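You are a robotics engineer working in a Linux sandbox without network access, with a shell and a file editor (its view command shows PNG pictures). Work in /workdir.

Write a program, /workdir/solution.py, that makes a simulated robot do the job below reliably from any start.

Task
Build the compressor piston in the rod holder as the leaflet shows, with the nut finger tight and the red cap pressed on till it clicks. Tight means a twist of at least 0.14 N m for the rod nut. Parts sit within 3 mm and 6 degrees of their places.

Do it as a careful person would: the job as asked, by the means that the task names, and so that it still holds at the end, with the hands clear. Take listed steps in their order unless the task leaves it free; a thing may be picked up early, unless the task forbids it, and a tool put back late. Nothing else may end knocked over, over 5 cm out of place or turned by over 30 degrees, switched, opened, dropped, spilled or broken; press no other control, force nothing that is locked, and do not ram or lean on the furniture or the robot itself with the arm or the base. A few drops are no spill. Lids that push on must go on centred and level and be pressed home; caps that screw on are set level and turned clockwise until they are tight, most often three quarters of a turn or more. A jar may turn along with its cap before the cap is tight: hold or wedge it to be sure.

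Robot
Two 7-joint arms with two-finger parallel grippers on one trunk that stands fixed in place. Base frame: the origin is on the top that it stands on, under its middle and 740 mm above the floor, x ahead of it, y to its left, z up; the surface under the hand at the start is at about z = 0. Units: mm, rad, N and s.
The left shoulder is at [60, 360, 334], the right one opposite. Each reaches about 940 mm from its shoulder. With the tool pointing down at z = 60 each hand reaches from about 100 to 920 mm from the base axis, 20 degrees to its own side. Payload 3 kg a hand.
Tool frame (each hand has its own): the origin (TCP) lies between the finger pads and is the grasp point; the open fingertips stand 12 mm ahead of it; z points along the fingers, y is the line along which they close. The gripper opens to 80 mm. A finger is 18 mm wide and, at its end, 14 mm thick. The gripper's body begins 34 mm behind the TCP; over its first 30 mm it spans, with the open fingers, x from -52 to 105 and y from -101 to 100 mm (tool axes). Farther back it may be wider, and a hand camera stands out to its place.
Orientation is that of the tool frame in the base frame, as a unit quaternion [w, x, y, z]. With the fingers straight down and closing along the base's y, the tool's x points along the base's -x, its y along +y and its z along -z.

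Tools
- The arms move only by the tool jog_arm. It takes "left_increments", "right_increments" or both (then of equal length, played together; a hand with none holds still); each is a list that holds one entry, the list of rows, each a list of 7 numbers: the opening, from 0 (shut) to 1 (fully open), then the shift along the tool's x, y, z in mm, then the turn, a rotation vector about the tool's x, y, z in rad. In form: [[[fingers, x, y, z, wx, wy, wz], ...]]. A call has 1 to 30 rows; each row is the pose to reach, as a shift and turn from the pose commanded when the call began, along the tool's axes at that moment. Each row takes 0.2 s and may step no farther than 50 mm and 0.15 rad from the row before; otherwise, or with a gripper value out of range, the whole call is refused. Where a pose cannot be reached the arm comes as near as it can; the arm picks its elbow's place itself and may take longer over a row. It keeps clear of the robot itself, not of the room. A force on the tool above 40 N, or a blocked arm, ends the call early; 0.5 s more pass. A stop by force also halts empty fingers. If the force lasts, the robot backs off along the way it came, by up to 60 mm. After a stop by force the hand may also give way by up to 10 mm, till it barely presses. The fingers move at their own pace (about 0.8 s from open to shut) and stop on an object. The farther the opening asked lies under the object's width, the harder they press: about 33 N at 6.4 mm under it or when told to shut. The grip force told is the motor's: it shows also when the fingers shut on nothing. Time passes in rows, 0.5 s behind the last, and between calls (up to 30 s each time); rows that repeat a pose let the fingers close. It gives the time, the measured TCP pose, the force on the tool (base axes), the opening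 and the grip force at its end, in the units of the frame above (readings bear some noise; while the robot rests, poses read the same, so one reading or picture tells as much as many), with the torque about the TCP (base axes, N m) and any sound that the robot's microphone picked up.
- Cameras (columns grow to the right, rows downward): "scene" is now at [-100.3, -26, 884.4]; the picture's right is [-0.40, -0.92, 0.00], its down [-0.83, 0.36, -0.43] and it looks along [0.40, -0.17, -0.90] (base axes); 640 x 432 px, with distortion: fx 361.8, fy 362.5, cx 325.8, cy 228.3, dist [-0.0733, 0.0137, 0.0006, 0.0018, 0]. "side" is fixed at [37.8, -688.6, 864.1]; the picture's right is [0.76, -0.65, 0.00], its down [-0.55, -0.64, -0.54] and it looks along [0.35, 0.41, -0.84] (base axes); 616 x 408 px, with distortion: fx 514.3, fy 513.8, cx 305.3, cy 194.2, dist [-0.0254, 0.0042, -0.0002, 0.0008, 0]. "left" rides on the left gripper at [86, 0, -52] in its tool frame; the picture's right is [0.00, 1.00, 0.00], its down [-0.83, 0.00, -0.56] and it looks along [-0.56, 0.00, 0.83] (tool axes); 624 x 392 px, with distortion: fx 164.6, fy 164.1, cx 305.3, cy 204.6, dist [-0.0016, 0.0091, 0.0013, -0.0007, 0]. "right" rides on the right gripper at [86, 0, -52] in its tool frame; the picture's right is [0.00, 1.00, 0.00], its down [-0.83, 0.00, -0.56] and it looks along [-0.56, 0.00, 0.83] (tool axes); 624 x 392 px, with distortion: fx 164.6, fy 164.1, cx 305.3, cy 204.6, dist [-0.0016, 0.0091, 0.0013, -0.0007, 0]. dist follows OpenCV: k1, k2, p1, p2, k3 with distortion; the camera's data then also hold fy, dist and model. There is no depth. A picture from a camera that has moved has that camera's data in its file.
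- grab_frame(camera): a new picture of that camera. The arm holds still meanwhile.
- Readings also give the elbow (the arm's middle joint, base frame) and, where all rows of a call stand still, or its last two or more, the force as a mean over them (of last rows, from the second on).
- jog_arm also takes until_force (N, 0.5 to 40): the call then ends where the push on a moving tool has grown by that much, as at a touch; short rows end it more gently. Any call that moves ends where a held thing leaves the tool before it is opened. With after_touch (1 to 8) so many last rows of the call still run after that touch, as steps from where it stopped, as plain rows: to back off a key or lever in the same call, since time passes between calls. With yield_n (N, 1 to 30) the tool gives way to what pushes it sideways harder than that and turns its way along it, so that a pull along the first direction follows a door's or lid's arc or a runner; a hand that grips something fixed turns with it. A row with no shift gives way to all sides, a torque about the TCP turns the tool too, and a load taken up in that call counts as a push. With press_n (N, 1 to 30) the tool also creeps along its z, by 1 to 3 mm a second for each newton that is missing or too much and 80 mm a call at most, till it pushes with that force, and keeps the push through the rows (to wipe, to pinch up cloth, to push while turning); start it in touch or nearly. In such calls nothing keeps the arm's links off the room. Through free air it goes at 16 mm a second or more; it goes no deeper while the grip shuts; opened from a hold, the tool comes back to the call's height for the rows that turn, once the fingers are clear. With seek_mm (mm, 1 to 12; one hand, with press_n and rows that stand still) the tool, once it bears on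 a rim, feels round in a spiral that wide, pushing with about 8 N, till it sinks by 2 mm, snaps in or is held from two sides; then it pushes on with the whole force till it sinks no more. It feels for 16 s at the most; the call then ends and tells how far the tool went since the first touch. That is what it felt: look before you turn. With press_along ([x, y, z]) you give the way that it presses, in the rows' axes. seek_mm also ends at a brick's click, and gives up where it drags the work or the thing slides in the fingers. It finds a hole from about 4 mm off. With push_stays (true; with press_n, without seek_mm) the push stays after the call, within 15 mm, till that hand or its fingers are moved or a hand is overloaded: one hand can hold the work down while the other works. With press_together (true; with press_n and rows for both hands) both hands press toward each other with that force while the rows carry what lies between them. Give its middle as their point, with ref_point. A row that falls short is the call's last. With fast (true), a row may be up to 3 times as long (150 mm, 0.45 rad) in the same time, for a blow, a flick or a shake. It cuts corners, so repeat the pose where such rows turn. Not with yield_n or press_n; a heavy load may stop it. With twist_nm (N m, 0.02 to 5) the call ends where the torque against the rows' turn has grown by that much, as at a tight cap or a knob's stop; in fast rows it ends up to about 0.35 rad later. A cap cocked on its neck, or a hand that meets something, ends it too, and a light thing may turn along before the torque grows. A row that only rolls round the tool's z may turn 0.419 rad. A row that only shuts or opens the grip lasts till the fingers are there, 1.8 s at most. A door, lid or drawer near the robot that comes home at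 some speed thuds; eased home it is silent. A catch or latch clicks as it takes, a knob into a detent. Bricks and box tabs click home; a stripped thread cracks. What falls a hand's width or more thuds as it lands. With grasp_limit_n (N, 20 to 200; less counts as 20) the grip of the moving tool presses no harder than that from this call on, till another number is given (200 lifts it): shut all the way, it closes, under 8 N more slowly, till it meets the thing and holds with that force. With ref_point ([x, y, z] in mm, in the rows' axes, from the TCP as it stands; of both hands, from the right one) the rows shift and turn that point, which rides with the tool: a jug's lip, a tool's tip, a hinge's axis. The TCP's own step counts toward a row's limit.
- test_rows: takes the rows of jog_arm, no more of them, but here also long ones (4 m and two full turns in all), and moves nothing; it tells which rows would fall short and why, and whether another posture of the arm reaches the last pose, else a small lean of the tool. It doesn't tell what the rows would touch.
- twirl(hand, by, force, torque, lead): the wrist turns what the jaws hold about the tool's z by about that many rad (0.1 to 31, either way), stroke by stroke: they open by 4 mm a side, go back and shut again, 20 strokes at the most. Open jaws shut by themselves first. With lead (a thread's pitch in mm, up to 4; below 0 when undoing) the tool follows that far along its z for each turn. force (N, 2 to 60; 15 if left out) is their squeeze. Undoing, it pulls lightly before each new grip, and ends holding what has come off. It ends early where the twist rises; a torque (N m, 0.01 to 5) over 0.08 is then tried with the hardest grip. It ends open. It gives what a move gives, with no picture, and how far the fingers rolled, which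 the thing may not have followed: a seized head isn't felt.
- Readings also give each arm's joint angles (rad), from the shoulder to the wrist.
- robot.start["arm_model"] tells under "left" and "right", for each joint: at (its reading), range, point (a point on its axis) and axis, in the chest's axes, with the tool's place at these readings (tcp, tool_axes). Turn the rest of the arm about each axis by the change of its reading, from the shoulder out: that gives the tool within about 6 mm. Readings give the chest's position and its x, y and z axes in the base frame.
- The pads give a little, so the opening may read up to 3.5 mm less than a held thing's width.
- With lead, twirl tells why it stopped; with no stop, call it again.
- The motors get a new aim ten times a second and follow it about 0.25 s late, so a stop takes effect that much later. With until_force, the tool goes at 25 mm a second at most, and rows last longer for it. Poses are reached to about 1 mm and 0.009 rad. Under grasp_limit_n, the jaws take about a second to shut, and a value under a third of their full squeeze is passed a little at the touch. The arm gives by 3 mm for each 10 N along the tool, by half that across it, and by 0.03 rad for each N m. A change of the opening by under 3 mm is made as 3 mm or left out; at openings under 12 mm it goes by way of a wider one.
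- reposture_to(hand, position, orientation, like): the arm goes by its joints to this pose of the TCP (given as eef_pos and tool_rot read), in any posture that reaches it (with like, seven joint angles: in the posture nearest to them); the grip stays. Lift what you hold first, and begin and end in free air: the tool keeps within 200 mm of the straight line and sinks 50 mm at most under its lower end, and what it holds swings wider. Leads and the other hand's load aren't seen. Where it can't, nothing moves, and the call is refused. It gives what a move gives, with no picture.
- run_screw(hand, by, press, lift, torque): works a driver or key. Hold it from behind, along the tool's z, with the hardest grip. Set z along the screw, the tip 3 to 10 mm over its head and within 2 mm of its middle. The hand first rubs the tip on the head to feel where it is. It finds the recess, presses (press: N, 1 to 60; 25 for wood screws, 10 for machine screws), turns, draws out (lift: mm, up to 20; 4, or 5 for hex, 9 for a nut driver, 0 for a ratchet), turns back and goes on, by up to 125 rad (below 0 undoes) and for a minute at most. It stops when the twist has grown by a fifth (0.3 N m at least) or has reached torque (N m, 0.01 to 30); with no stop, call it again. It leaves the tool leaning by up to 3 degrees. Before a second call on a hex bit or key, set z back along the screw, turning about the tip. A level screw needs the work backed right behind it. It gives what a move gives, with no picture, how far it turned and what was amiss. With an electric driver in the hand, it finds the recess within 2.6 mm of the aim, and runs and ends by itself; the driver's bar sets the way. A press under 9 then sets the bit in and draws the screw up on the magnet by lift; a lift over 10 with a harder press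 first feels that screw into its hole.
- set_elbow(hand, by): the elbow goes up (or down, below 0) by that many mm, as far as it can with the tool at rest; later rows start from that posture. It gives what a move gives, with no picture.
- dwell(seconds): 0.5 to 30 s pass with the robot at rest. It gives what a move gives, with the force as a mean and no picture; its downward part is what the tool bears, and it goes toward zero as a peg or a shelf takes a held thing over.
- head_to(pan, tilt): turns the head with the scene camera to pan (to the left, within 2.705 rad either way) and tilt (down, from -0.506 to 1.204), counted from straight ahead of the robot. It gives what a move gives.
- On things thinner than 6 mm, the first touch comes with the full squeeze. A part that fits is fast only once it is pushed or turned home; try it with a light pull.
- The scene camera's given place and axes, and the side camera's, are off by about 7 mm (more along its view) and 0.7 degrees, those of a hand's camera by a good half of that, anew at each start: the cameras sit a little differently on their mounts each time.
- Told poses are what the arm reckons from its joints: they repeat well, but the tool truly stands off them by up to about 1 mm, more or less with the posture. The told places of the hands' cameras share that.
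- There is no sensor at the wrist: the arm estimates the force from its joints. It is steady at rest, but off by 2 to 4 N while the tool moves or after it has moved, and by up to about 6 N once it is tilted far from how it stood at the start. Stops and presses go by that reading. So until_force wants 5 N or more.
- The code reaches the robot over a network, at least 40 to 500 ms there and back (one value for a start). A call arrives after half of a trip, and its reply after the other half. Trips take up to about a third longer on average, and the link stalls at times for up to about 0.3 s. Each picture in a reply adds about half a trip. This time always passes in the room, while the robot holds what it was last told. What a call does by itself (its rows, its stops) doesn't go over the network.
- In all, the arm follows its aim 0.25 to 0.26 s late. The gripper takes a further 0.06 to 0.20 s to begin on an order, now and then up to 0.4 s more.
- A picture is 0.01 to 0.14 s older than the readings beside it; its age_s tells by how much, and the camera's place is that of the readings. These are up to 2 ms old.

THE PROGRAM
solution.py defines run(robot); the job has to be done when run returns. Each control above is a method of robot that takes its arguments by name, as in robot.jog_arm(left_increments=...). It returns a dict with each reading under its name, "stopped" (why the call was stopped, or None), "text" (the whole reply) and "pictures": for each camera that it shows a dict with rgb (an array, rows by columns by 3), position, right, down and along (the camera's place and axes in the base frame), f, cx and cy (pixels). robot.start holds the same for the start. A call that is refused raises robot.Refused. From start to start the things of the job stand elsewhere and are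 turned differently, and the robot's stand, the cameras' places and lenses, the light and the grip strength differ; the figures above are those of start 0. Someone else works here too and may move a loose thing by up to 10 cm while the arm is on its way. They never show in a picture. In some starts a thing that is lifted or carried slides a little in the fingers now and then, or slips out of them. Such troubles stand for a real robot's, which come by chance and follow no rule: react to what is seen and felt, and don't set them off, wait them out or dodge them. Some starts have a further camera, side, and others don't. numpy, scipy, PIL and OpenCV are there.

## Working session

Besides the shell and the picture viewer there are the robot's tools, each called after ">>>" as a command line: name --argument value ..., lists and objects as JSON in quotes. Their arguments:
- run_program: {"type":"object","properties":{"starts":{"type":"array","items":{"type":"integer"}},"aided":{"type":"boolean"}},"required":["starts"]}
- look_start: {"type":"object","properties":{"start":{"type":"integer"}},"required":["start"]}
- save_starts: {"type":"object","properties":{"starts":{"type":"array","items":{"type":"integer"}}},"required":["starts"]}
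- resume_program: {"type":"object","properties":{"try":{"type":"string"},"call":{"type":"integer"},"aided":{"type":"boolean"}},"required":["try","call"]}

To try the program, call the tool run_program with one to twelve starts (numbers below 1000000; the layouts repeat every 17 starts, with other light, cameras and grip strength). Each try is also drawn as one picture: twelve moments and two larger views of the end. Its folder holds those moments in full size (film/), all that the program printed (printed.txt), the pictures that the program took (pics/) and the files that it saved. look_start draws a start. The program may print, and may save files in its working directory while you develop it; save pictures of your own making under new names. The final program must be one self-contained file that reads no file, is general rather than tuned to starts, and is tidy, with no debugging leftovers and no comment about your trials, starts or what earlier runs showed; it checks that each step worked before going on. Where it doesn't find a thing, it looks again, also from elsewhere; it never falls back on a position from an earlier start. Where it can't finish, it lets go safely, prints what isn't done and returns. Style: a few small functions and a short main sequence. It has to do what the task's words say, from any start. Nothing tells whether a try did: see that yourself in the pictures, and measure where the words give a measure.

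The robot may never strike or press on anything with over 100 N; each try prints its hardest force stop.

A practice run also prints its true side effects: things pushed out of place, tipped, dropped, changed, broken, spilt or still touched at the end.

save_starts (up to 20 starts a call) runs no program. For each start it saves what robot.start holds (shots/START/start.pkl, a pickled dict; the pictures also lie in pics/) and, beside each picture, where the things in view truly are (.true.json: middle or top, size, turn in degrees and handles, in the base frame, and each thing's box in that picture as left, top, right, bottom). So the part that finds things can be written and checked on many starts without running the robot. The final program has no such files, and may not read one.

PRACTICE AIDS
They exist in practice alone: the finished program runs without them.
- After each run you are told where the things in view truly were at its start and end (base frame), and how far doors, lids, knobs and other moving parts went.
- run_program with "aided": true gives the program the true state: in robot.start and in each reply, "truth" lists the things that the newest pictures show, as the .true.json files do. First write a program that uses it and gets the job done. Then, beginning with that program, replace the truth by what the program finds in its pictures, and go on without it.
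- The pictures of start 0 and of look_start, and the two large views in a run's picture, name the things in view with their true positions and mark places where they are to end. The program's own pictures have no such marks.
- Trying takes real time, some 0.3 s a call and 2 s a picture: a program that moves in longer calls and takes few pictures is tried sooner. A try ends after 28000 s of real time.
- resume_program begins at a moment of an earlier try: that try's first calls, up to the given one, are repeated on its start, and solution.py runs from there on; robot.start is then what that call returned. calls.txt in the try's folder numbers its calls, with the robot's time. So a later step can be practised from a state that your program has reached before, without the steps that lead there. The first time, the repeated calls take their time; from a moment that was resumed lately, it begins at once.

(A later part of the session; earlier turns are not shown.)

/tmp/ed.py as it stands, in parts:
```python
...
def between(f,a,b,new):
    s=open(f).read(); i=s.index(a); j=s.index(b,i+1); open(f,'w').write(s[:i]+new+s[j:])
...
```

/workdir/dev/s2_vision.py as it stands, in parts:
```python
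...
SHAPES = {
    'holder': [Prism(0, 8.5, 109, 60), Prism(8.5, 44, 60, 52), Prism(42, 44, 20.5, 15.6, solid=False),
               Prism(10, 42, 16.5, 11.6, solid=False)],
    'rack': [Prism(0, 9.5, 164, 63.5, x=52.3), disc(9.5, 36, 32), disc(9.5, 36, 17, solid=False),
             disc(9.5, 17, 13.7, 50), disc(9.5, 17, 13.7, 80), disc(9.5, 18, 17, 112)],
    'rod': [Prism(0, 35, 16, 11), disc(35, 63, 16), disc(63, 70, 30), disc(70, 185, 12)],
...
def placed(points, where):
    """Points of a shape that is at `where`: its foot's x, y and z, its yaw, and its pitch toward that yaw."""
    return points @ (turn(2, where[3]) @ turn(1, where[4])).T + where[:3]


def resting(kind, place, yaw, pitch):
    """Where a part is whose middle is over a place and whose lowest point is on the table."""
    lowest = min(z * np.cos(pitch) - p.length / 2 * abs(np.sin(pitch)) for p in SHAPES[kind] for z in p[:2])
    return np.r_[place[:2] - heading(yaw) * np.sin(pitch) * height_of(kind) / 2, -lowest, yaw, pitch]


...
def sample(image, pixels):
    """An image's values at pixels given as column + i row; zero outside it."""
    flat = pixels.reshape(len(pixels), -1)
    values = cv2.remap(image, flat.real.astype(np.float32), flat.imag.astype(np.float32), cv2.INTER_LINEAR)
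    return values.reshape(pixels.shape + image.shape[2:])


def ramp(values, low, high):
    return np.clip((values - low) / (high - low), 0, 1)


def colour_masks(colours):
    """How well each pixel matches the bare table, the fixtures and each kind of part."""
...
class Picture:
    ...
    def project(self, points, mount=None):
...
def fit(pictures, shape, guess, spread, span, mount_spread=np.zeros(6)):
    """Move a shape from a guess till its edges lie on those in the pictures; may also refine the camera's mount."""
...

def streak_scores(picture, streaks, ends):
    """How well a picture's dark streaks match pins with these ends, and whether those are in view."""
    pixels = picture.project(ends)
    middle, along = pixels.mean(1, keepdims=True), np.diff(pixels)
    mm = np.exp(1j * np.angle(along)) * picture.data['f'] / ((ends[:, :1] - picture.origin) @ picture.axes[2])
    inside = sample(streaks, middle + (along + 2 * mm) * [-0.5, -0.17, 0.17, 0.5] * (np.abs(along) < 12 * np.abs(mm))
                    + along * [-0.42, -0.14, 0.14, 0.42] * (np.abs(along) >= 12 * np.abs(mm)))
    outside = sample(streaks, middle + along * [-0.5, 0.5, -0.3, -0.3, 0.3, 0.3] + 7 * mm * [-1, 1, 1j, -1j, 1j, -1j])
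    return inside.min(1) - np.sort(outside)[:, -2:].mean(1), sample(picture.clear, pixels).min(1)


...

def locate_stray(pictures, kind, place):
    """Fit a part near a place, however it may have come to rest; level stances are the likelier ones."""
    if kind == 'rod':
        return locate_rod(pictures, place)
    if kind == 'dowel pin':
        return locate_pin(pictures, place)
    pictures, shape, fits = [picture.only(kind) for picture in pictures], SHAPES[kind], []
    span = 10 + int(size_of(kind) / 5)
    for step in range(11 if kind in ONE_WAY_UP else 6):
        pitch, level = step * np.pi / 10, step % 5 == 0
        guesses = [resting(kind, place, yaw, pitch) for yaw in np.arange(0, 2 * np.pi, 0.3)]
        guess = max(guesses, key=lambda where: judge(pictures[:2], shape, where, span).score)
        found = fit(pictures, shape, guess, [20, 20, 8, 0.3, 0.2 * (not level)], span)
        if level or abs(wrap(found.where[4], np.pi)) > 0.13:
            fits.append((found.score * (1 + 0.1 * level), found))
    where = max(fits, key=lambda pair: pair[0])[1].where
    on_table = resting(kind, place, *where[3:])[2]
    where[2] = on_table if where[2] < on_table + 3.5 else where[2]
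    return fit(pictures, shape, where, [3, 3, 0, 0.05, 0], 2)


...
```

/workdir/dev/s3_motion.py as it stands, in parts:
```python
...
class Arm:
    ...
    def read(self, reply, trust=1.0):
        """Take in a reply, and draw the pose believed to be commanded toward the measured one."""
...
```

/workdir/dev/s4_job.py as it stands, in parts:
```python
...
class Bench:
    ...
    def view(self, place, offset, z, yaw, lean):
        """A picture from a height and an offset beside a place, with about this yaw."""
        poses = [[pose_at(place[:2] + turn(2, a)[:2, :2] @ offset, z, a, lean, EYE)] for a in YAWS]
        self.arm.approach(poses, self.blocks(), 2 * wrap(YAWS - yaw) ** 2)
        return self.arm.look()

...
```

```bash
cd /workdir && sed -n 310,610p dev/s4_job.py; cat dev/inject.py; cat dev/t21.py; cat dev/final; cat dev/mkres
```

```text
            slants = hold.leans[:1] if low_on_rod else hold.leans
            yaws = part.where[3] + np.array([0, np.pi]) if part.where[4] else yaws
            off_flats = np.abs(wrap(yaws - part.where[3] - np.pi / 2, np.pi / 3)) * (self.kind == 'nut')
            ways = [(yaw, slant - slant_of(part, yaw, 0), k / 2 + 5 * off) for yaw, off in zip(yaws, off_flats)
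                    for k, slant in enumerate(slants)]
            ways = [way for way in ways if -0.47 < way[1] < 0.92]
            yield from ((arm, hold, ways) for arm in (near, far) if ways and (arm is near or self.kind != 'rod'))
        if not part.slot and self.high is None:
            skews = np.abs(np.sin(YAWS) * np.sin(part.where[4]))
            ways = [(yaw, lean, abs(lean) + 3 * skew + 4 * max(abs(slant_of(part, yaw, lean) - 0.2), 0.65))
                    for yaw, skew in zip(part.where[3] + YAWS, skews) for lean in MAKESHIFT if skew < 0.55]
            yield from ((arm, makeshift(part), ways) for arm in (far, near))

    def reach_for(self, part, yaws):
        """Bring a hand over the part in the best way that is open, and give its yaw and lean."""
        for arm, self.hold, ways in self.options(part, yaws):
            self.bench.work_with(arm)
            arm.opening, drawbacks = self.hold.opening, np.array(ways)[:, 2]
            with suppress(NoWay):
                routes = [self.way_down(part, yaw, lean) for yaw, lean, _ in ways]
                return arm.approach(routes, self.bench.blocks(stack=self.high is None), drawbacks)[0, 3:]
        if not part.slot and self.high is None:
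            self.bench.push_out(part)
        raise Trouble('neither hand could take it where it lay')

    def pick(self):
        """Take the part up; if it is level, look at it again on the way down."""
        if self.high is None:
            afresh, self.claimed = self.claimed, True
            part, yaws = self.bench.claim(self.kind, afresh), YAWS
        else:
            part, yaws = Part(self.kind, self.seat() + [0, 0, self.high, 0, 0]), self.yaws_at_stack()
        yaw, lean = self.reach_for(part, yaws)
        part = self.spot(part, 10, 14)
        if self.kind == 'nut' and abs(wrap(yaw - part.where[3] - np.pi / 2, np.pi / 3)) > 0.15:
            yaw, lean = self.reach_for(part, yaws)
        arm, (over, grasp) = self.arm, self.way_down(part, yaw, lean)
        note('  grasp', arm.side, self.hold, np.array([yaw, lean, slant_of(part, yaw, lean)]))
        arm.go(over)
        if arm.touch_down(grasp, 3, 0.5, 10) > 3:
            arm.bumps.append(arm.pose)
            raise Trouble('the hand met something on its way down')
        part = self.spot(part, 3, 5)
        over, grasp = self.way_down(part, yaw, lean)
        arm.go(at_height(grasp, max(grasp[2], arm.pose[2])))
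        arm.grip(0)
        note('  width', arm.width)
        self.check_grip()
        slant, middle = slant_of(part, yaw, lean), placed(np.array([0, 0, self.hold.height]), part.where)
        foot = (middle - grasp[:3]) @ attitude(yaw, lean) + attitude(0, slant).T @ [0, 0, -self.hold.height]
        self.held, self.high = Held(foot * [1, 0, 1], part.where[3] - yaw, slant), None
        if self.kind in LYING and self.hold.width is None:
            self.held = Held(np.zeros(3), self.held.yaw, lean)
        arm.go(over, step=10)

    def has_grip(self):
        return abs(self.arm.width - self.hold.width) < 2 if self.hold.width else 3 < self.arm.width < self.hold.opening - 12

    def check_grip(self):
        if not self.has_grip():
            raise Trouble('it is not between the fingers')

    def move_aside(self):
        """Put the part on a free place: as nearly upright as the hand can turn it, a lying rod with its top to the near arm."""
        arm, bench, held = self.arm, self.bench, self.held
        flip = held.lean > 2.4 and self.kind != 'cap'
        stances = (56, 1.5, 0) if flip else (0, np.clip(held.lean, -0.45, 0.85), 0), (0, arm.pose[4], 10)
        routes, drawbacks = [], []
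        for (rank, place), yaw, (z, lean, drawback) in product(enumerate(bench.free_places()), YAWS, stances):
            down = over_table(pose_at(place, z, yaw, lean, held.foot))
            askew = wrap(yaw + held.yaw - bearing(place, SHOULDERS[bench.near.side])) * (self.kind == 'rod')
            routes.append([at_height(down, down[2] + 45), down])
            drawbacks.append(drawback + rank / 3 + 2 * askew ** 2)
        _, down = arm.approach(routes, bench.blocks(), drawbacks)
        note('  aside', arm.side, down, held.lean)
        arm.touch_down(down, 12, 2)
        arm.rise(arm.pose[2] + 1.5)
        if self.hold.width and abs(down[4] - held.lean) < 0.1:
            self.leave_as(Part(self.kind, np.r_[(down[:3] + attitude(*down[3:]) @ held.foot)[:2], 0, down[3] + held.yaw, 0]))
        self.let_go()

    def leave_as(self, part):
        self.bench.loose.append(part)
        self.claimed = False

    def stow(self):
        """Stand the rod back in the rack, where it can be taken by its top."""
        seat, held = seat_of(IN_RACK[0], self.bench.rack), self.held
        routes = [[pose_at(seat, z, yaw, held.lean, held.foot) for z in (70, 47, 18)] for yaw in YAWS]
        _, over, inside = self.arm.approach(routes, self.bench.blocks())
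        self.arm.go(over, step=15)
        shifts = [(along, across) for across in (0, 2.5, -2.5) for along in (0, 3, -3, 6, -6, 9, -9)]
        if self.feel_in([inside + np.r_[turn(2, inside[3])[:2, :2] @ shift, 0, 0, 0] for shift in shifts]) > 5.5:
            raise Trouble('it does not go back into the rack')
        self.leave_as(Part('rod', seat, IN_RACK[0]))
        self.let_go()

    def gauge(self):
        """Feel on the holder's top how far the rod hangs out of the fingers."""
        arm = self.arm
        slide = arm.touch_down(at_height(arm.pose, RIMS['rod'] + self.held.foot[2]), 7, 7)
        note('  gauge', slide)
        self.held = self.held._replace(foot=self.held.foot + [0, 0, max(slide, -1)])
        arm.rise(arm.pose[2] + 20)

    def aim(self):
        """See how the part now sits in the fingers or, for a pin, where its hole is."""
        arm, bench, picture, lean = self.arm, self.bench, self.arm.look(), self.arm.pose[4]
        self.check_grip()
        if self.kind == 'dowel pin':
            hole = [disc(RIMS[self.kind], RIMS[self.kind], 6.8, self.step.x)]
            found = fit([picture], hole, np.r_[arm.holder[:3], bench.stack[3:]], [1, 1, 0, 0.3, 0], 10)
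            note('  goal', found.where - arm.holder, found.share)
            bench.stack = found.where
            return
        guess = np.r_[attitude(0, lean) @ self.held.foot, self.held.yaw, 0]
        spread = [2, 0.5, 3, 0.1 * (self.kind in SYMMETRY), 0]
        found = fit([picture.seen_from(np.r_[arm.position, arm.pose[3:]])], SHAPES[self.kind], guess, spread, 4)
        note('  held', found.where - guess, found.share)
        if found.share > 0.25:
            foot = np.r_[found.where[:2], min(guess[2], found.where[2] + 2)]
            self.held = Held(attitude(0, lean).T @ foot, found.where[3], self.held.lean)

    def way_to_seat(self, yaw):
        """The poses well over the rim that the part has to pass, just over that rim, and on the seat."""
        goal, rim = self.seat(), RIMS.get(self.kind, ROD_TOP)
        heights = 85 if self.kind == 'rod' else ROD_TOP + 20, rim + 7, THREAD_START if self.kind == 'nut' else goal[2]
        return [pose_at(goal, z, yaw, self.held.lean, self.held.foot) for z in heights]

    def feel_in(self, poses):
        """Lower the part onto each of these poses in turn, till it goes down into one; tell how high it stayed."""
        arm = self.arm
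        arm.read(arm.reply)
        for pose in poses:
            high = arm.touch_down(pose, arm.pose[2] - pose[2], 6)
            note('  lower', pose - poses[0], arm.position - pose[:3], arm.reply['stopped'])
            self.check_grip()
            if high < 5.5:
                break
            arm.rise(arm.pose[2] + 3)
        return high

    def spin_in(self, yaw):
        """Turn the rod under a light push till its flats find the pocket; tell how high it stayed."""
        arm = self.arm
        roomy = np.sign(2 * arm.joints[6] - LOWEST[6] - HIGHEST[6]) * SIGNS[arm.side][6]
        for twist in roomy * np.arange(-0.15, np.pi, 0.15):
            seat = self.way_to_seat(yaw + twist)[-1]
            arm.move(*np.linspace(arm.pose, at_height(seat, arm.pose[2]), 6)[1:], press_n=6)
            arm.read(arm.reply)
            note('  spin', twist, arm.position - seat[:3])
            if arm.position[2] < seat[2] + 28:
                break
        return self.feel_in([seat])

    def lower(self, yaw):
        """Lower the part till it bears; where it catches, lift it a little and try close by."""
        self.offered = True
        self.arm.go(*self.way_to_seat(yaw)[:2], step=15)
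        tries = SHIFTS[:7] + TWISTS * (self.kind == 'top plate') + SHIFTS[7:] * (self.kind != 'rod')
        high = self.feel_in([self.way_to_seat(yaw + twist)[-1] + [x, y, 0, 0, 0] for x, y, twist in tries])
        if self.kind == 'rod' and high > SAFE_UNDER['rod']:
            high = self.spin_in(yaw)
        if high > SAFE_UNDER.get(self.kind, max(178 - self.step.z, 5.5)):
            raise Trouble('it does not go down onto its seat')

    def place(self):
        """Bring the part over its seat, put it down and let go."""
        arm, bench, keyed = self.arm, self.bench, self.kind in KEYED
        yaws = bench.stack[3] - self.held.yaw + np.array([0, np.pi]) if keyed else self.yaws_at_stack(self.found_lying)
        aside = 70 if self.found_lying else {'rod': 19, 'dowel pin': 35}.get(self.kind, 70)
        routes = [[back_off(way[self.found_lying], aside), *way] for way in map(self.way_to_seat, yaws)]
        yaw = arm.approach(routes, bench.blocks(stack=False))[0, 3]
        if self.kind == 'rod':
            self.gauge()
        self.aim()
        if keyed:
            yaw += wrap(bench.stack[3] + AHEAD * (self.kind == 'band carrier') - self.held.yaw - yaw, np.pi)
        self.lower(yaw)
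        if self.kind == 'cap':
            arm.move(arm.pose - [0, 0, 10, 0, 0], step=2, until_force=18)
        if self.kind == 'top plate':
            error = wrap(arm.holder[3] + AHEAD - self.held.yaw - arm.pose[3], np.pi)
            note('  align', error)
            arm.go(at_height(self.way_to_seat(arm.pose[3] + error)[-1], arm.pose[2]))
            bench.stack = arm.holder
        self.let_go()

    def let_go(self):
        self.held = None
        self.arm.grip(self.hold.opening)
        self.arm.leave()

    def tighten(self):
        """Take the nut from above and turn it down its thread till the twist rises."""
        arm, z = self.arm, THREAD_START if self.high is None else self.step.z + self.high
        arm.opening = self.hold.opening
        routes = [[pose_at(self.seat(), height, yaw) for height in (ABOVE, z + 15)] for yaw in YAWS]
        arm.go(arm.approach(routes, self.bench.blocks(stack=False))[-1], step=6, until_force=10)
        for _ in range(3):
            angle = np.clip((arm.position[2] - self.step.z - 12.5) * 2 * np.pi / 1.75, 3, 20)
            arm.read(arm.robot.twirl(hand=arm.side, by=float(angle), lead=1.75, torque=0.25))
            note('  twirl', arm.position, arm.reply['stopped'])
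            if arm.reply['stopped']:
                break
        self.tight = 'twist' in (arm.reply['stopped'] or '')
        self.let_go()

    def deliver(self):
        """Bring the part onto its seat or, if it lies awkwardly, to where it can be taken properly."""
        if self.kind != 'nut' or self.high is None:
            if not self.held:
                self.pick()
            if self.hold.leans is MAKESHIFT:
                return self.move_aside()
            if self.kind == 'rod' and self.found_lying:
                return self.stow()
            self.place()
        if self.kind == 'nut':
            self.tighten()

    def recover(self, trouble):
        """After a mishap, keep hold of the part only if it is still between the fingers and can be brought on."""
        if self.held:
            self.arm.grip(0)
        if not self.held or not self.has_grip():
            self.let_go()
        elif isinstance(trouble, NoWay):
            self.move_aside()

    def is_seated(self):
        """Press on the part's top with the fingertips, and feel whether it is there and all the way down."""
        arm, hold, slanted = self.arm, HOLDS[self.kind], self.kind not in LYING
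        if self.held or not self.offered:
            return False
        top, tip = self.step.z + height_of(self.kind), (-9 if slanted else hold.point[0], 0, 12)
        touches = [pose_at(self.seat(), top, yaw, 0.72 * slanted, tip) for yaw in self.yaws_at_stack()]
        arm.opening = 0 if self.kind in SOLID else max(hold.width - 6, 15)
        touch = arm.approach([[at_height(t, CARRY), t] for t in touches], self.bench.blocks(stack=False))[-1]
        high = arm.touch_down(touch, 6, 9, 25 if self.kind == 'cap' else 8)
        note('  pat', high, arm.reply['stopped'], arm.sounds)
        arm.leave()
        self.offered = high > -2.5
        self.high = high if self.offered else None
        return self.offered and high < 1.8 and (self.tight or self.kind != 'nut')


def build_in(bench, step):
    """Get one part onto its seat, going on from wherever a mishap leaves it."""
    errand = Errand(bench, step)
    note('STEP', *step)
    for _ in range(15):
        try:
            if errand.is_seated():
                return bench.built.append(step)
            errand.deliver()
        except Trouble as trouble:
            print(f'{step.kind}: {trouble}')
            note('TROUBLE', trouble)
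            with suppress(Trouble):
                errand.recover(trouble)
    if errand.held:
        errand.move_aside()
    raise Trouble(f'the {step.kind} could not be seated')


def find_holder(robot, arms):
    """The holder's rough place from the head's camera; if it does not show, with the arms aside and the head turned."""
    picture = robot.start['pictures']['scene']
    for pan in (0.4, -0.4, 0.0, None):
        score, where = Plan([Picture(picture, np.zeros(6))], 0).oblong('holder', 110, 60, np.radians([-120, -90, -60, 0]))
        if score > 0.4:
            return where
        if pan is None:
            raise Trouble('the rod holder is nowhere to be seen')
        for arm in arms:
            arm.park([WALL])
        robot.head_to(pan=pan, tilt=1.12)
        picture = robot.grab_frame(camera='scene')['pictures']['scene']


def run(robot):
    steps, arms = list(STEPS), [Arm(robot, 'right'), Arm(robot, 'left')]
    try:
        middle = find_holder(robot, arms)[1]
        bench = Bench(arms if middle < 0 else arms[::-1], middle)
        bench.survey()
        while steps:
            build_in(bench, steps[0])
            steps.pop(0)
        bench.arm.rise(330)
        print('The piston is built' + ('.' if 'snap' in bench.arm.sounds else ', but the cap was not heard to click.'))
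    except Trouble as trouble:
        print(f'Stopped: {trouble}. Not built in: {", ".join(step.kind for step in steps) or "nothing"}.')

# ---- development only: opens the fingers on purpose, to practise finding dropped parts
import random
_LAST = 17
_CHANCE = {'rod': 0.15, 'dowel pin': 0.35, 'washer': 0.5, 'nut': 0.5, 'cap': 0.5, None: 0.35}
_pick = Errand.pick
def _dropping_pick(self):
    first = not hasattr(self, '_seen'); self._seen = True
    _pick(self)
    if not hasattr(random, '_seeded'): random.seed(int(abs(self.bench.stack[0] * 1e4))); random._seeded = True
    if first and random.random() < _CHANCE.get(self.kind, _CHANCE[None]):
        arm = self.arm; up = at_height(arm.pose, CARRY)
        out = self.bench.stack[:2] + 75 * (arm.pose[:2] - self.bench.stack[:2]) / gap(arm.pose, self.bench.stack)
        if random.random() < 0.4: corners = [up]
        else: arm.leave(); corners = [np.r_[out, CARRY, arm.pose[3:]]]
        poses = arm.path([arm.pose, *corners], 40, 0.125); poses = np.r_[poses, poses[-1:], poses[-1:]][:28]
        k = random.randrange(max(1, len(poses) - 2))
        rows = arm.rows(poses[:k + 3])
        for r in rows[arm.side + '_increments'][0][k:]: r[0] = min(1, (arm.width + 12) / 80)
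        arm.read(arm.robot.jog_arm(**rows)); arm.robot.dwell(seconds=1)
        raise Trouble('TEST DROP at %s' % arm.position.round())
Errand.pick = _dropping_pick
_build_in = build_in
def build_in(bench, step):
    if len(bench.built) >= _LAST: raise Trouble('TEST END')
    _build_in(bench, step)
"""pin inspections anew"""
from t8 import *
import time
for d in [x for a in sys.argv[1:] for x in sorted(glob.glob('runs/'+a+'*'))]:
    if not os.path.exists(d+'/log.txt') or not re.search(r'survey/overview/view',open(d+'/log.txt').read(),re.M): continue
    seen=[]
    for kind,place,where,share,pics,ns in inspections(d):
        if kind!='dowel pin' or any(gap(place,s)<8 for s in seen): continue
        seen.append(place); t0=time.time()
        T=[t for p in pics for t in p.info['truth'] or [] if t['name']==kind and t['centre'][2]<100]
        f=locate_stray(pics,kind,place); mid=placed(np.array([0,0,10.6]),f.where)
        t=min(T,key=lambda t:np.linalg.norm(mid-t['centre'])) if T else None
        inwin=any(np.abs(np.array(t['centre'][:2])-place).max()<60 for t in T)
        e=mid-t['centre'] if t else np.full(3,99.)
        print(d[5:],ns[:1],place,'was %.2f'%share,'now %.2f %.2f'%f[1:],f.where.round(1),'OK' if np.linalg.norm(e)<3 else 'MISS' if inwin else '-',e.round(1) if inwin else '','%.1fs'%(time.time()-t0),flush=True)
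#!/usr/bin/env python
"""solution.py without notes and shim"""
import re, ast, subprocess
src = ''.join(open('/workdir/dev/%s.py' % n).read() for n in ('s1_geom', 's2_vision', 's3_motion', 's4_job'))
src = ''.join(l for l in src.splitlines(True) if not re.match(r'\s*(for p in self.loose: )?note\(', l))
assert 'note(' not in src
ast.parse(src); open('/workdir/solution.py', 'w').write(src.rstrip() + '\n')
print(len(src.splitlines()), 'lines; longest', max(map(len, src.splitlines())))
subprocess.run('python -m pyflakes /workdir/solution.py', shell=True)
#!/bin/bash
# mkres RUN CALL [MORE] [PIN]
cd /workdir; dev/mk res; echo "_RUN, _CALL, _MORE, _PIN = '$1', $2, ${3:-1}, ${4:-1}" >> solution.py
```

```bash
cd /workdir && mkdir -p dev/old/v42 && cp dev/s[1-4]_*.py dev/old/v42/ && cat /tmp/ed.py && python - <<'E'
exec(open('/tmp/ed.py').read())
between(V,"def streak_scores(","def locate_stray(",'''def dark_streaks(picture):
    """How much darker each pixel is than its surroundings; the holder's own edges are left out."""
    brush = cv2.getStructuringElement(cv2.MORPH_ELLIPSE, (15, 15))
    darker = cv2.morphologyEx(picture.colours[..., 0].copy(), cv2.MORPH_BLACKHAT, brush)
    return ramp(cv2.GaussianBlur(darker, (0, 0), 1.3), 0.08, 0.35) * (1 - colour_masks(picture.colours)['holder'])


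def streak_scores(picture, streaks, ends):
    """How well a picture's dark streaks match pins with these ends, and whether those are in view."""
    pixels = picture.project(ends)
    middle, along = pixels.mean(1, keepdims=True), np.diff(pixels)
    mm = np.exp(1j * np.angle(along)) * picture.data['f'] / ((ends[:, :1] - picture.origin) @ picture.axes[2])
    core = np.where(np.abs(along / mm) < 12, along + 2 * mm, 0.84 * along)
    inside = sample(streaks, middle + core * np.linspace(-0.5, 0.5, 4))
    outside = sample(streaks, middle + along * [-0.5, 0.5, -0.3, -0.3, 0.3, 0.3] + 7 * mm * [-1, 1, 1j, -1j, 1j, -1j])
    return inside.min(1) - np.sort(outside)[:, -2:].mean(1), sample(picture.clear, pixels).min(1)


def locate_pin(pictures, place):
    """Find a pin as a short dark streak in a wide area round a place: standing or lying, on the table or on a fixture."""
    streaks, shape, fits = [dark_streaks(picture) for picture in pictures], SHAPES['dowel pin'], []
    shifts = np.pad(np.mgrid[-60:61, -60:61].reshape(2, -1).T, ((0, 0), (0, 3)))
    for z in (0, 5, 9.5):
        best = []
        for yaw, pitch in [(0, 0)] + [(yaw, np.pi / 2) for yaw in np.arange(16) * np.pi / 16]:
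            where = resting('dowel pin', place, yaw, pitch) + [0, 0, z, 0, 0]
            ends = shifts[:, None, :3] + placed(np.array([(0, 0, shape[0].bottom), (0, 0, shape[0].top)]), where)
            scores, seen = np.swapaxes([streak_scores(*pair, ends) for pair in zip(pictures, streaks)], 0, 1)
            score = (scores * seen).sum(0) / np.maximum(seen.sum(0), 2.3)
            best.append((score.max(), where + shifts[score.argmax()]))
        score, where = max(best, key=lambda pair: pair[0])
        found = fit(pictures, shape, where, [1, 1, 0, 0.1, 0], 1)
        fits.append(found._replace(share=np.sqrt(max(score * found.share, 0))))
    return max(fits, key=lambda f: f.share)


''')
E
dev/mk; (dev/py dev/t21.py 046 040 041 > /tmp/a.txt 2>&1 &  dev/py dev/t21.py 02 03 > /tmp/b.txt 2>&1; wait); cat /tmp/a.txt /tmp/b.txt | cut -c1-170
```

```text
import re
def sub(f,a,b):
    s=open(f).read(); assert s.count(a)==1,(f,a,s.count(a)); open(f,'w').write(s.replace(a,b))
def between(f,a,b,new):
    s=open(f).read(); i=s.index(a); j=s.index(b,i+1); open(f,'w').write(s[:i]+new+s[j:])
M='/workdir/dev/s3_motion.py'; J='/workdir/dev/s4_job.py'; V='/workdir/dev/s2_vision.py'; G='/workdir/dev/s1_geom.py'; S='/workdir/dev/shim.py'
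1365 solution.py
046_start200 [658] [458. 364.] was 0.33 now 0.55 14.83 [456.3 394.9   8.7  -0.    0. ] OK [ 0.3  0.9 -1.7] 1.1s
046_start200 [670] [400. 246.] was 0.39 now 0.53 5.89 [404.8 242.    2.9   2.2   1.6] OK [ 1.   0.8 -0.1] 1.1s
046_start200 [682] [242. 514.] was 0.33 now 0.27 -8.93 [240.8 552.5  -0.8  -0.    0. ] -  1.2s
046_start200 [694] [374. 278.] was 0.16 now 0.53 7.76 [404.3 242.7   2.9   2.2   1.6] OK [ 0.1  1.2 -0.1] 1.2s
046_start200 [737] [476. 466.] was 0.34 now 0.29 -2.00 [488.8 417.5   7.9   1.6   1.6] -  1.1s
046_start200 [819] [456. 394.] was 0.31 now 0.20 -8.30 [464.3 432.8   2.9   1.4   1.6] -  1.2s
046_start200 [962] [678. 292.] was 0.00 now 0.16 -6.96 [719.5 287.6   2.9   1.5   1.6] -  0.8s
046_start200 [1023] [ 560. -254.] was 0.00 now 0.11 -12.25 [ 608.  -195.7   12.4    3.     1.6] -  1.1s
046_start200 [1246] [362. 176.] was 0.20 now 0.34 -0.73 [365.8 164.8   2.9   0.    1.6] -  1.1s
046_start200 [1360] [364. 280.] was 0.00 now 0.46 5.14 [404.4 242.8   2.9   2.2   1.6] OK [ 0.2  1.3 -0.1] 1.1s
046_start201 [628] [484.  -6.] was 0.31 now 0.75 19.36 [455.5  45.7   8.7  -0.    0. ] OK [-0.5  0.7 -1.7] 1.1s
046_start201 [640] [484.  24.] was 0.20 now 0.71 17.63 [455.1  45.5   8.7   0.    0. ] OK [-0.9  0.5 -1.7] 1.2s
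046_start201 [652] [510. 102.] was 0.28 now 0.58 5.80 [454.8  45.1   8.7  -0.    0. ] OK [-1.2  0.1 -1.7] 1.1s
046_start201 [667] [ 360. -224.] was 0.23 now 0.29 -6.97 [ 385.  -239.6    2.9    3.     1.6] -  1.1s
046_start201 [702] [678. -36.] was 0.00 now 0.14 -11.96 [718.5 -14.1   2.9   1.5   1.6] -  1.1s
046_start201 [758] [ 556. -690.] was 0.00 now 0.04 -16.77 [ 574.2 -651.3    2.9    2.5    1.6] -  1.1s
046_start201 [826] [ 326. -166.] was 0.09 now 0.25 -5.81 [ 328.  -152.3    7.9    1.6    1.6] -  1.2s
046_start201 [946] [458.  48.] was 0.61 now 0.75 21.05 [455.6  45.6   8.7   0.    0. ] OK [-0.4  0.6 -1.7] 1.2s
046_start203 [444] [500. 260.] was 0.47 now 0.50 12.90 [505.3 289.3   8.7   0.    0. ] OK [ 0.3 -0.7 -1.7] 1.1s
046_start203 [479] [546. 530.] was 0.13 now 0.05 -12.37 [550.1 507.3  12.4   2.7   1.6] -  1.1s
046_start203 [491] [546. 272.] was 0.33 now 0.42 -1.29 [530.  211.1  12.4   1.4   1.6] MISS [ 31.3 -39.4  -8.6] 1.1s
046_start203 [506] [546. 312.] was 0.35 now 0.40 2.03 [532.7 244.5   7.9   1.4   1.6] MISS [ 34.5  -6.1 -13.1] 1.1s
046_start203 [559] [628. 388.] was 0.00 now 0.04 -12.50 [590.9 375.9  12.4   2.7   1.6] -  1.1s
046_start203 [571] [628. 176.] was 0.01 now 0.16 -5.40 [604.2 138.4   2.9   3.    1.6] -  1.1s
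046_start203 [586] [678. 264.] was 0.00 now 0.11 -10.40 [720.6 200.3   2.9   1.6   1.6] -  0.7s
046_start204 [523] [530.   0.] was 0.38 now 0.72 17.63 [514.  -15.    8.7  -0.1   0. ] OK [-0.   0.  -1.7] 1.1s
046_start204 [541] [528. -30.] was 0.36 now 0.65 16.07 [513.7 -14.9   8.7   0.    0. ] OK [-0.3  0.1 -1.7] 1.1s
046_start204 [553] [550.  16.] was 0.31 now 0.76 21.38 [513.6 -14.9   8.7   0.    0. ] OK [-0.4  0.1 -1.7] 1.1s
046_start204 [565] [ 632. -104.] was 0.00 now 0.12 -7.00 [ 604.9 -162.6    2.9   -0.1    1.6] -  1.0s
046_start204 [593] [ 394. -216.] was 0.17 now 0.30 -6.19 [ 338.5 -240.4    7.9    0.1    1.6] -  1.0s
046_start204 [611] [ 360. -140.] was 0.24 now 0.17 -6.85 [ 330.4 -124.2    2.9    0.     1.6] -  1.0s
046_start204 [655] [550.  74.] was 0.29 now 0.35 -1.58 [562.8  42.6   7.9   1.6   1.6] -  1.1s
046_start204 [726] [ 368. -124.] was 0.15 now 0.22 -7.16 [ 393.1 -147.9   12.4    1.6    1.6] -  1.1s
046_start204 [932] [636. -22.] was 0.00 now 0.06 -17.70 [640.7 -75.5   7.9   0.8   1.6] -  1.1s
046_start204 [987] [ 396. -148.] was 0.18 now 0.34 -2.85 [ 392.5 -151.     7.9    1.6    1.6] -  1.1s
046_start204 [1057] [348. 154.] was 0.03 now 0.29 -7.78 [284.7 172.    7.9   0.8   1.6] -  1.1s
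046_start204 [1120] [ 392. -236.] was 0.20 now 0.31 -7.69 [ 351.2 -240.7    2.9    2.9    1.6] -  1.1s
046_start204 [1133] [274. 196.] was 0.15 now 0.23 -7.25 [297.7 210.3   7.9   2.3   1.6] -  1.0s
041_start136 [496] [530. -30.] was 0.39 now 0.55 10.38 [528.6   0.9   8.7   0.    0. ] OK [-0.4 -0.1 -1.7] 1.1s
041_start136 [511] [432. -40.] was 0.50 now 0.68 11.31 [441.7 -46.2   2.9   2.5   1.6] OK [-0.8 -0.8 -0.1] 1.0s
041_start139 [618] [542. 268.] was 0.41 now 0.45 4.57 [553.5 296.4   8.7  -0.    0. ] OK [-0.5  0.4 -1.7] 1.0s
041_start139 [633] [394. 248.] was 0.16 now 0.28 -9.01 [390.5 253.3   2.9   1.6   1.6] -  1.0s
041_start139 [645] [596. 372.] was 0.40 now 0.28 -9.85 [582.8 373.2   7.9   2.6   1.6] -  1.0s
041_start139 [659] [390. 152.] was 0.23 now 0.25 -3.31 [392.9 124.2  12.4   1.9   1.6] -  1.0s
041_start139 [705] [550. 554.] was 0.12 now 0.32 -7.16 [492.  505.8   2.9   1.9   1.6] -  1.0s
041_start139 [719] [548. 524.] was 0.08 now 0.38 -5.52 [493.4 519.7   7.9   2.1   1.6] -  1.1s
031_start103 [541] [508. 396.] was 0.28 now 0.30 -0.52 [509.2 423.    7.9   2.1   1.6] -  1.1s
031_start103 [555] [394. 242.] was 0.20 now 0.20 -13.89 [342.9 217.7  12.4   1.6   1.6] -  1.2s
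031_start103 [567] [508. 362.] was 0.24 now 0.23 -7.51 [453.6 412.7  12.4   0.5   1.6] -  1.2s
031_start103 [579] [476. 266.] was 0.50 now 0.64 13.77 [485.4 264.    2.9   3.    1.6] OK [-1.   0.6 -0.1] 1.1s
031_start103 [630] [416. -98.] was 0.48 now 0.69 12.59 [406.6 -99.2   2.9  -0.    1.6] OK [-0.8  0.7 -0.1] 1.1s
036_start112 [874] [522. 354.] was 0.27 now 0.27 -7.23 [536.7 354.3   2.9   1.3   1.6] -  1.1s
036_start112 [886] [402. 244.] was 0.49 now 0.61 12.50 [401.6 235.6   2.9   0.9   1.6] OK [ 0.9 -0.8 -0.1] 1.1s
036_start112 [928] [494. 274.] was 0.39 now 0.26 -1.46 [527.5 277.5   7.9   1.4   1.6] -  1.1s
036_start112 [966] [556. 508.] was 0.16 now 0.07 -11.16 [555.1 486.6  12.4   2.6   1.6] -  1.1s
036_start112 [978] [556. 480.] was 0.08 now 0.08 -11.55 [557.6 456.7  12.4   2.6   1.6] -  1.1s
036_start112 [1019] [632. 154.] was 0.10 now 0.14 -5.87 [588.4 136.3   2.9   3.1   1.6] -  0.7s
036_start112 [1087] [502. 304.] was 0.34 now 0.31 0.50 [526.  265.2   7.9   1.4   1.6] -  1.1s
036_start112 [1136] [554. 302.] was 0.18 now 0.37 -1.99 [527.5 280.5   7.9   1.4   1.6] -  1.1s
036_start113 [381] [554. 320.] was 0.29 now 0.27 -8.23 [539.1 329.8  12.4   2.    1.6] -  1.1s
036_start113 [396] [530. 252.] was 0.51 now 0.66 14.23 [515.2 251.   12.4   0.2   1.6] OK [ 2.5  1.2 -0.6] 1.1s
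036_start113 [440] [546. 326.] was 0.13 now 0.28 -1.79 [586.3 258.1   7.9   1.9   1.6] -  1.0s
036_start113 [455] [554. 264.] was 0.25 now 0.73 18.30 [514.8 250.5  12.4   0.2   1.6] OK [ 2.1  0.7 -0.6] 1.0s
036_start113 [479] [678. 242.] was 0.00 now 0.15 -7.61 [720.9 202.5   2.9   1.4   1.6] -  0.7s
036_start113 [511] [396. 240.] was 0.12 now 0.36 -3.50 [392.8 171.2   2.9   1.6   1.6] -  1.1s
036_start113 [523] [364. 262.] was 0.22 now 0.22 -8.33 [393.8 275.6   2.9   3.    1.6] -  1.1s
036_start113 [580] [568. 234.] was 0.31 now 0.66 15.05 [514.8 250.4  12.4   0.2   1.6] OK [ 2.2  0.4 -0.6] 1.1s
036_start113 [594] [378. 164.] was 0.18 now 0.32 -3.89 [366.4 164.4   2.9   0.    1.6] -  1.0s
036_start113 [718] [394. 202.] was 0.22 now 0.34 -5.68 [394.3 169.8   7.9   1.6   1.6] -  1.0s
036_start114 [401] [430. 442.] was 0.23 now 0.48 10.97 [434.  394.8   8.7   0.    0. ] OK [ 0.  -0.2 -1.7] 1.0s
036_start114 [413] [388. 284.] was 0.45 now 0.62 10.75 [387.6 279.2   2.9   1.    1.6] OK [ 0.1  1.2 -0.1] 1.0s
036_start114 [461] [446. 366.] was 0.34 now 0.50 11.76 [433.9 394.8   8.7   0.    0. ] OK [-0.1 -0.2 -1.7] 1.1s
036_start114 [475] [360. 180.] was 0.25 now 0.39 -3.15 [334.5 162.7   2.9   0.1   1.6] -  1.1s
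036_start114 [518] [328. 500.] was 0.10 now 0.33 -6.09 [341.  509.3   7.9   2.5   1.6] -  1.0s
036_start114 [530] [298. 490.] was 0.30 now 0.29 -8.39 [301.  520.6   2.9   0.1   1.6] -  1.1s
036_start114 [610] [418. 548.] was 0.53 now 0.73 16.23 [416.2 539.4   2.9   1.3   1.6] OK [-0.1  0.6 -0.1] 1.1s
037_start111 [411] [534. 474.] was 0.31 now 0.43 6.93 [506.3 427.9   8.7  -0.1   0. ] OK [-0.7 -0.1 -1.7] 1.1s
037_start111 [434] [678. 256.] was 0.00 now 0.14 -6.10 [719.  296.4   2.9   1.6   1.6] -  0.7s
037_start111 [450] [392. 248.] was 0.17 now 0.31 -7.71 [389.9 248.6   2.9   1.6   1.6] -  1.1s
037_start111 [462] [362. 276.] was 0.26 now 0.60 11.35 [376.5 332.    2.9   2.5   1.6] OK  1.1s
037_start111 [506] [368. 338.] was 0.47 now 0.62 12.06 [376.6 331.8   2.9   2.5   1.6] OK [-0.6  0.5 -0.1] 1.1s
037_start111 [541] [534. 464.] was 0.17 now 0.29 -4.98 [553.6 470.7   7.9   1.3   1.6] -  1.1s
037_start111 [557] [358. 344.] was 0.45 now 0.62 10.72 [367.1 338.1   2.9   2.4   1.6] OK [-0.9  0.1 -0.1] 1.1s
037_start111 [634] [504. 398.] was 0.32 now 0.27 -2.71 [543.6 434.    7.9   1.3   1.6] -  1.1s
037_start111 [646] [512. 430.] was 0.38 now 0.22 -7.21 [533.5 488.2   4.2   0.    0. ] -  1.0s
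037_start111 [698] [378. -98.] was 0.47 now 0.69 12.48 [ 387.8 -105.6    2.9    2.6    1.6] OK [-0.3 -0.2 -0.1] 1.0s
037_start112 [544] [494. 292.] was 0.49 now 0.62 14.13 [498.8 286.4  12.4   2.5   1.6] OK [ 0.5 -1.  -0.6] 1.1s
037_start112 [612] [394. 246.] was 0.21 now 0.30 -5.09 [391.  254.5   2.9   1.6   1.6] -  1.1s
037_start112 [624] [360. 262.] was 0.22 now 0.29 -1.89 [332.7 275.6   2.9   0.    1.6] -  1.1s
037_start112 [657] [554. 510.] was 0.08 now 0.07 -10.31 [577.3 501.6  12.4   0.8   1.6] -  1.1s
037_start112 [671] [554. 476.] was 0.08 now 0.07 -10.92 [554.1 450.2   7.9   2.6   1.6] -  1.1s
037_start112 [745] [ 430. -128.] was 0.20 now 0.46 -2.98 [ 398.  -109.    12.4    0.3    1.6] MISS [ 5.2  0.9 -0.6] 1.1s
037_start112 [757] [380. -78.] was 0.33 now 0.68 15.43 [ 394.  -109.7   12.4    0.3    1.6] OK [ 1.2  0.2 -0.6] 1.1s
037_start112 [778] [634. 160.] was 0.21 now 0.15 -4.94 [664.9 134.2   2.9   3.1   1.6] -  0.7s
037_start112 [790] [634. 372.] was 0.00 now 0.04 -13.11 [563.6 319.7  12.4  -0.    1.6] -  1.1s
037_start112 [824] [398. -96.] was 0.44 now 0.67 13.55 [ 393.8 -109.7   12.4    0.3    1.6] OK [ 1.   0.1 -0.6] 1.1s
037_start112 [855] [364. -58.] was 0.19 now 0.64 16.88 [ 394.2 -109.7   12.4    0.3    1.6] OK [ 1.4  0.1 -0.6] 1.1s
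037_start112 [868] [552. 302.] was 0.14 now 0.04 -10.42 [539.4 284.9  12.4   2.9   1.6] -  1.1s
037_start113 [391] [544. 326.] was 0.29 now 0.38 9.98 [546.4 264.2   8.7  -0.    0. ] OK  1.1s
037_start113 [415] [678. 240.] was 0.00 now 0.14 -7.73 [721.3 200.2   2.9   1.4   1.6] -  0.7s
037_start113 [431] [394. 240.] was 0.23 now 0.30 -9.78 [391.8 168.7   2.9   1.6   1.6] -  1.1s
037_start113 [443] [466. 256.] was 0.65 now 0.75 24.15 [465.9 256.9  -0.8   0.    0. ] OK [ 0.9  0.9 -1.2] 1.1s
037_start113 [509] [392. 198.] was 0.21 now 0.33 -3.68 [393.9 169.8   7.9   1.6   1.6] -  1.1s
037_start113 [521] [362. 264.] was 0.28 now 0.26 -2.90 [333.2 277.3   2.9   0.    1.6] -  1.1s
037_start113 [554] [552. 320.] was 0.29 now 0.48 4.56 [547.1 264.4   8.7   0.    0. ] OK [ 1.1  0.4 -1.7] 1.1s
037_start113 [569] [360. 170.] was 0.33 now 0.30 -6.02 [341.8 160.7   2.9   0.2   1.6] -  1.1s
039_start122 [347] [600. 348.] was 0.40 now 0.40 1.19 [604.8 328.3   7.9   1.2   1.6] MISS [ 54.8  42.2 -13.1] 1.1s
039_start122 [386] [478. 202.] was 0.50 now 0.71 14.44 [481.1 191.6   2.9   1.7   1.6] OK [ 0.3  0.1 -0.1] 1.1s
039_start122 [435] [418. -98.] was 0.46 now 0.68 11.61 [408.4 -99.6   2.9  -0.    1.6] OK [-0.   0.4 -0.1] 1.1s
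039_start122 [466] [448. 512.] was 0.26 now 0.22 -10.61 [493.4 507.4   7.9   1.7   1.6] -  1.1s
039_start122 [478] [480. 516.] was 0.14 now 0.33 -7.42 [491.8 524.1   2.9   2.4   1.6] -  1.1s
039_start122 [524] [550. 268.] was 0.34 now 0.30 -4.72 [557.4 212.7   7.9   1.2   1.6] -  1.1s
039_start122 [536] [394. 242.] was 0.22 now 0.26 -8.19 [392.7 250.8   7.9   1.6   1.6] -  1.1s
```

```bash
cd /workdir && grep -n "TEST DROP\|TROUBLE\|STEP" runs/046_start203/log.txt | tail -24; n=$(grep -n "TEST DROP" runs/046_start203/log.txt | tail -1 | cut -d: -f1); sed -n "$((n-8)),$((n+16))p" runs/046_start203/log.txt | cut -c1-230
```

```text
559:TROUBLE it is not where it was
642:STEP dowel pin 17 145
725:STEP top plate 0 157
740:TROUBLE TEST DROP at [331. 539. 256.]
797:TROUBLE the arm stopped: stopped in row 6 (left hand): the held thing left the tool; the commanded pose is now the measured one
845:TROUBLE it is not between the fingers
937:STEP washer 0 167
953:TROUBLE TEST DROP at [435. 224. 255.]
1002:STEP nut 0 171
1020:TROUBLE TEST DROP at [300. 163. 161.]
1025:TROUBLE the arm stopped: it fell short
1029:TROUBLE the arm stopped: it fell short
1033:TROUBLE the arm stopped: it fell short
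1037:TROUBLE the arm stopped: it fell short
1041:TROUBLE the arm stopped: it fell short
1045:TROUBLE the arm stopped: it fell short
1049:TROUBLE the arm stopped: it fell short
1053:TROUBLE the arm stopped: it fell short
1057:TROUBLE the arm stopped: it fell short
1061:TROUBLE the arm stopped: it fell short
1065:TROUBLE the arm stopped: it fell short
1069:TROUBLE the arm stopped: it fell short
1073:TROUBLE the arm stopped: it fell short
1077:TROUBLE the arm stopped: it fell short
904 PIC build_in/build_in/deliver/_dropping_pick/pick/spot/look
  spot nut [304.39, 164.43, 0.0, 0.74, 0.0] 0.41 0.59
905 jog_arm l build_in/build_in/deliver/_dropping_pick/pick/go t 1463.3 p [300.0, 163.6, 16.4] w 36.5 F [1.2, 0.2, -0.2] q [0.47, 0.39, 0.47, 2.82, -1.94, 1.01, -0.06]   
906 jog_arm l build_in/build_in/deliver/_dropping_pick/pick/grip t 1464.2 p [300.0, 163.5, 16.4] w 18.2 F [2.7, 0.5, 0.4] q [0.47, 0.39, 0.47, 2.81, -1.94, 1.02, -0.06]   
  width 18.2
907 jog_arm l build_in/build_in/deliver/_dropping_pick/pick/go t 1466.0 p [300.6, 163.3, 58.6] w 18.2 F [2.5, -0.9, -2.3] q [0.44, 0.18, 0.51, 2.88, -1.83, 0.9, -0.16]   
908 jog_arm l build_in/build_in/deliver/_dropping_pick t 1467.9 p [300.3, 162.8, 161.2] w 30.4 F [2.4, 0.4, -2.4] q [0.87, -0.35, 0.1, 3.03, -1.47, 0.75, -0.63]  left hand out of reach, approached as far as the arm can: row 3 (row
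909 dwell r build_in/build_in/deliver/_dropping_pick t 1469.4 p [294.8, -730.2, 427.9] w 73.7 F [1.2, 0.2, 0.0] q [-0.41, -0.44, -0.5, 2.22, -0.21, 1.33, -0.01] {'seconds': 1}  
TROUBLE TEST DROP at [300. 163. 161.]
910 jog_arm l build_in/build_in/recover/grip t 1470.8 p [300.3, 162.8, 161.1] w 0.0 F [2.4, 0.4, -2.4] q [0.86, -0.35, 0.1, 3.03, -1.47, 0.75, -0.63]   
911 jog_arm l build_in/build_in/recover/let_go/grip t 1472.5 p [300.3, 162.8, 161.1] w 36.1 F [2.4, 0.4, -2.4] q [0.86, -0.35, 0.1, 3.03, -1.47, 0.75, -0.63]   
912 jog_arm l build_in/build_in/recover/let_go/leave/rise/go t 1473.6 p [300.2, 162.7, 164.9] w 36.1 F [3.2, -0.3, -2.1] q [1.15, -0.37, -0.19, 3.03, -1.5, 0.86, -0.63]  left hand out of reach, approached as far as the arm can: ro
913 jog_arm l build_in/build_in/deliver/_dropping_pick/pick/claim/search/overview/view/approach/leave/rise/go t 1474.9 p [300.8, 161.9, 167.1] w 0.0 F [1.9, 1.1, -2.1] q [1.24, -0.39, -0.29, 3.03, -1.51, 0.89, -0.65]  left hand ou
TROUBLE the arm stopped: it fell short
914 jog_arm l build_in/build_in/recover/let_go/grip t 1475.8 p [300.8, 161.9, 167.0] w 36.1 F [1.9, 1.1, -2.1] q [1.24, -0.39, -0.29, 3.03, -1.51, 0.89, -0.65]   
915 jog_arm l build_in/build_in/recover/let_go/leave/rise/go t 1476.7 p [300.7, 161.6, 171.0] w 36.1 F [2.1, 0.0, -3.1] q [1.39, -0.43, -0.44, 3.03, -1.51, 0.96, -0.67]  left hand out of reach, approached as far as the arm can: ro
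916 jog_arm l build_in/build_in/deliver/_dropping_pick/pick/claim/search/overview/view/approach/leave/rise/go t 1477.9 p [300.8, 161.9, 171.8] w 0.0 F [1.9, -1.5, -3.3] q [1.39, -0.43, -0.43, 3.03, -1.51, 0.96, -0.68]  left hand o
TROUBLE the arm stopped: it fell short
917 jog_arm l build_in/build_in/recover/let_go/grip t 1478.9 p [300.8, 161.9, 171.7] w 36.1 F [1.1, -1.2, -3.0] q [1.41, -0.44, -0.46, 3.03, -1.51, 0.97, -0.68]   
918 jog_arm l build_in/build_in/recover/let_go/leave/rise/go t 1479.7 p [300.8, 161.9, 171.7] w 36.1 F [1.0, -1.3, -2.9] q [1.41, -0.44, -0.46, 3.03, -1.51, 0.97, -0.68]  left hand out of reach, approached as far as the arm can: r
919 jog_arm l build_in/build_in/deliver/_dropping_pick/pick/claim/search/overview/view/approach/leave/rise/go t 1480.9 p [300.8, 161.9, 171.6] w 0.0 F [1.0, -1.2, -3.0] q [1.41, -0.44, -0.46, 3.03, -1.51, 0.97, -0.68]  left hand o
TROUBLE the arm stopped: it fell short
920 jog_arm l build_in/build_in/recover/let_go/grip t 1481.9 p [300.8, 161.9, 171.6] w 36.1 F [1.0, -1.3, -2.9] q [1.41, -0.44, -0.46, 3.03, -1.51, 0.97, -0.68]   
921 jog_arm l build_in/build_in/recover/let_go/leave/rise/go t 1482.7 p [300.8, 161.9, 171.6] w 36.1 F [1.0, -1.3, -3.0] q [1.41, -0.44, -0.46, 3.03, -1.51, 0.97, -0.68]  left hand out of reach, approached as far as the arm can: r
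922 jog_arm l build_in/build_in/deliver/_dropping_pick/pick/claim/search/overview/view/approach/leave/rise/go t 1483.9 p [300.8, 161.9, 171.5] w 0.0 F [1.0, -1.3, -3.0] q [1.41, -0.43, -0.46, 3.03, -1.51, 0.97, -0.68]  left hand o
```

```bash
cd /workdir && grep -h -B1 "TROUBLE the arm stopped: it fell short" runs/0[2-4]*/log.txt | grep jog_arm | awk '{print $4}' | sed 's/build_in\///g; s/_dropping_pick\///' | sort | uniq -c | sort -rn | head -20; ls runs | wc -l; du -sh runs; df -h /workdir | tail -1
```

```text
     14 deliver/pick/claim/search/overview/view/approach/leave/rise/go
      4 deliver/place/lower/go
      4 deliver/place/approach/leave/rise/go
      1 deliver/pick/claim/overview/work_with/park/rise/go
140
11G	runs
/dev/vda        252G   12G   70G  15% /
```

```bash
cd /workdir && grep -B1 "TROUBLE the arm stopped: it fell short" runs/0[2-4]*/log.txt | grep "place/" | cut -c1-260
```

```text
runs/031_start102/log.txt-550 jog_arm r build_in/deliver/place/lower/go t 1060.2 p [360.1, -167.0, 202.8] w 11.4 F [-4.3, 4.5, 18.2] q [0.59, -0.36, -0.02, 2.83, -0.01, 0.67, -1.21]  
runs/031_start102/log.txt-552 jog_arm r build_in/deliver/place/approach/leave/rise/go t 1062.7 p [358.2, -170.0, 246.0] w 11.3 F [-1.5, -0.5, -4.3] q [0.58, -0.48, -0.02, 2.79, -0.01, 0.83, -1.22]  
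runs/031_start106/log.txt-313 jog_arm l build_in/deliver/place/lower/go t 527.0 p [366.0, 213.1, 206.0] w 11.6 F [-1.8, -1.5, 19.9] q [0.45, -0.44, 0.0, 2.88, -0.0, 0.69, -0.64]  
runs/031_start106/log.txt-315 jog_arm l build_in/deliver/place/approach/leave/rise/go t 529.2 p [364.1, 215.2, 247.3] w 11.6 F [-0.3, -1.4, -2.1] q [0.45, -0.54, -0.0, 2.83, 0.0, 0.86, -0.65]  
runs/031_start106/log.txt-331 jog_arm l build_in/deliver/place/lower/go t 553.1 p [366.0, 213.1, 194.8] w 11.6 F [-0.4, -3.2, 21.1] q [0.43, -0.4, 0.02, 2.9, 0.02, 0.64, -0.65]  
runs/031_start106/log.txt-333 jog_arm l build_in/deliver/place/approach/leave/rise/go t 555.2 p [364.1, 214.6, 246.0] w 11.6 F [-1.4, -0.7, -3.2] q [0.43, -0.54, 0.01, 2.84, 0.01, 0.85, -0.65]  
runs/031_start106/log.txt-341 jog_arm l build_in/deliver/place/lower/go t 567.0 p [366.3, 212.8, 194.2] w 11.6 F [-2.1, -1.1, 32.8] q [0.42, -0.39, 0.03, 2.88, 0.02, 0.66, -0.65]  
runs/031_start106/log.txt-343 jog_arm l build_in/deliver/place/approach/leave/rise/go t 569.1 p [363.0, 215.4, 241.2] w 11.6 F [-0.8, 1.2, -1.7] q [0.42, -0.54, 0.03, 2.86, 0.01, 0.82, -0.65]  
```

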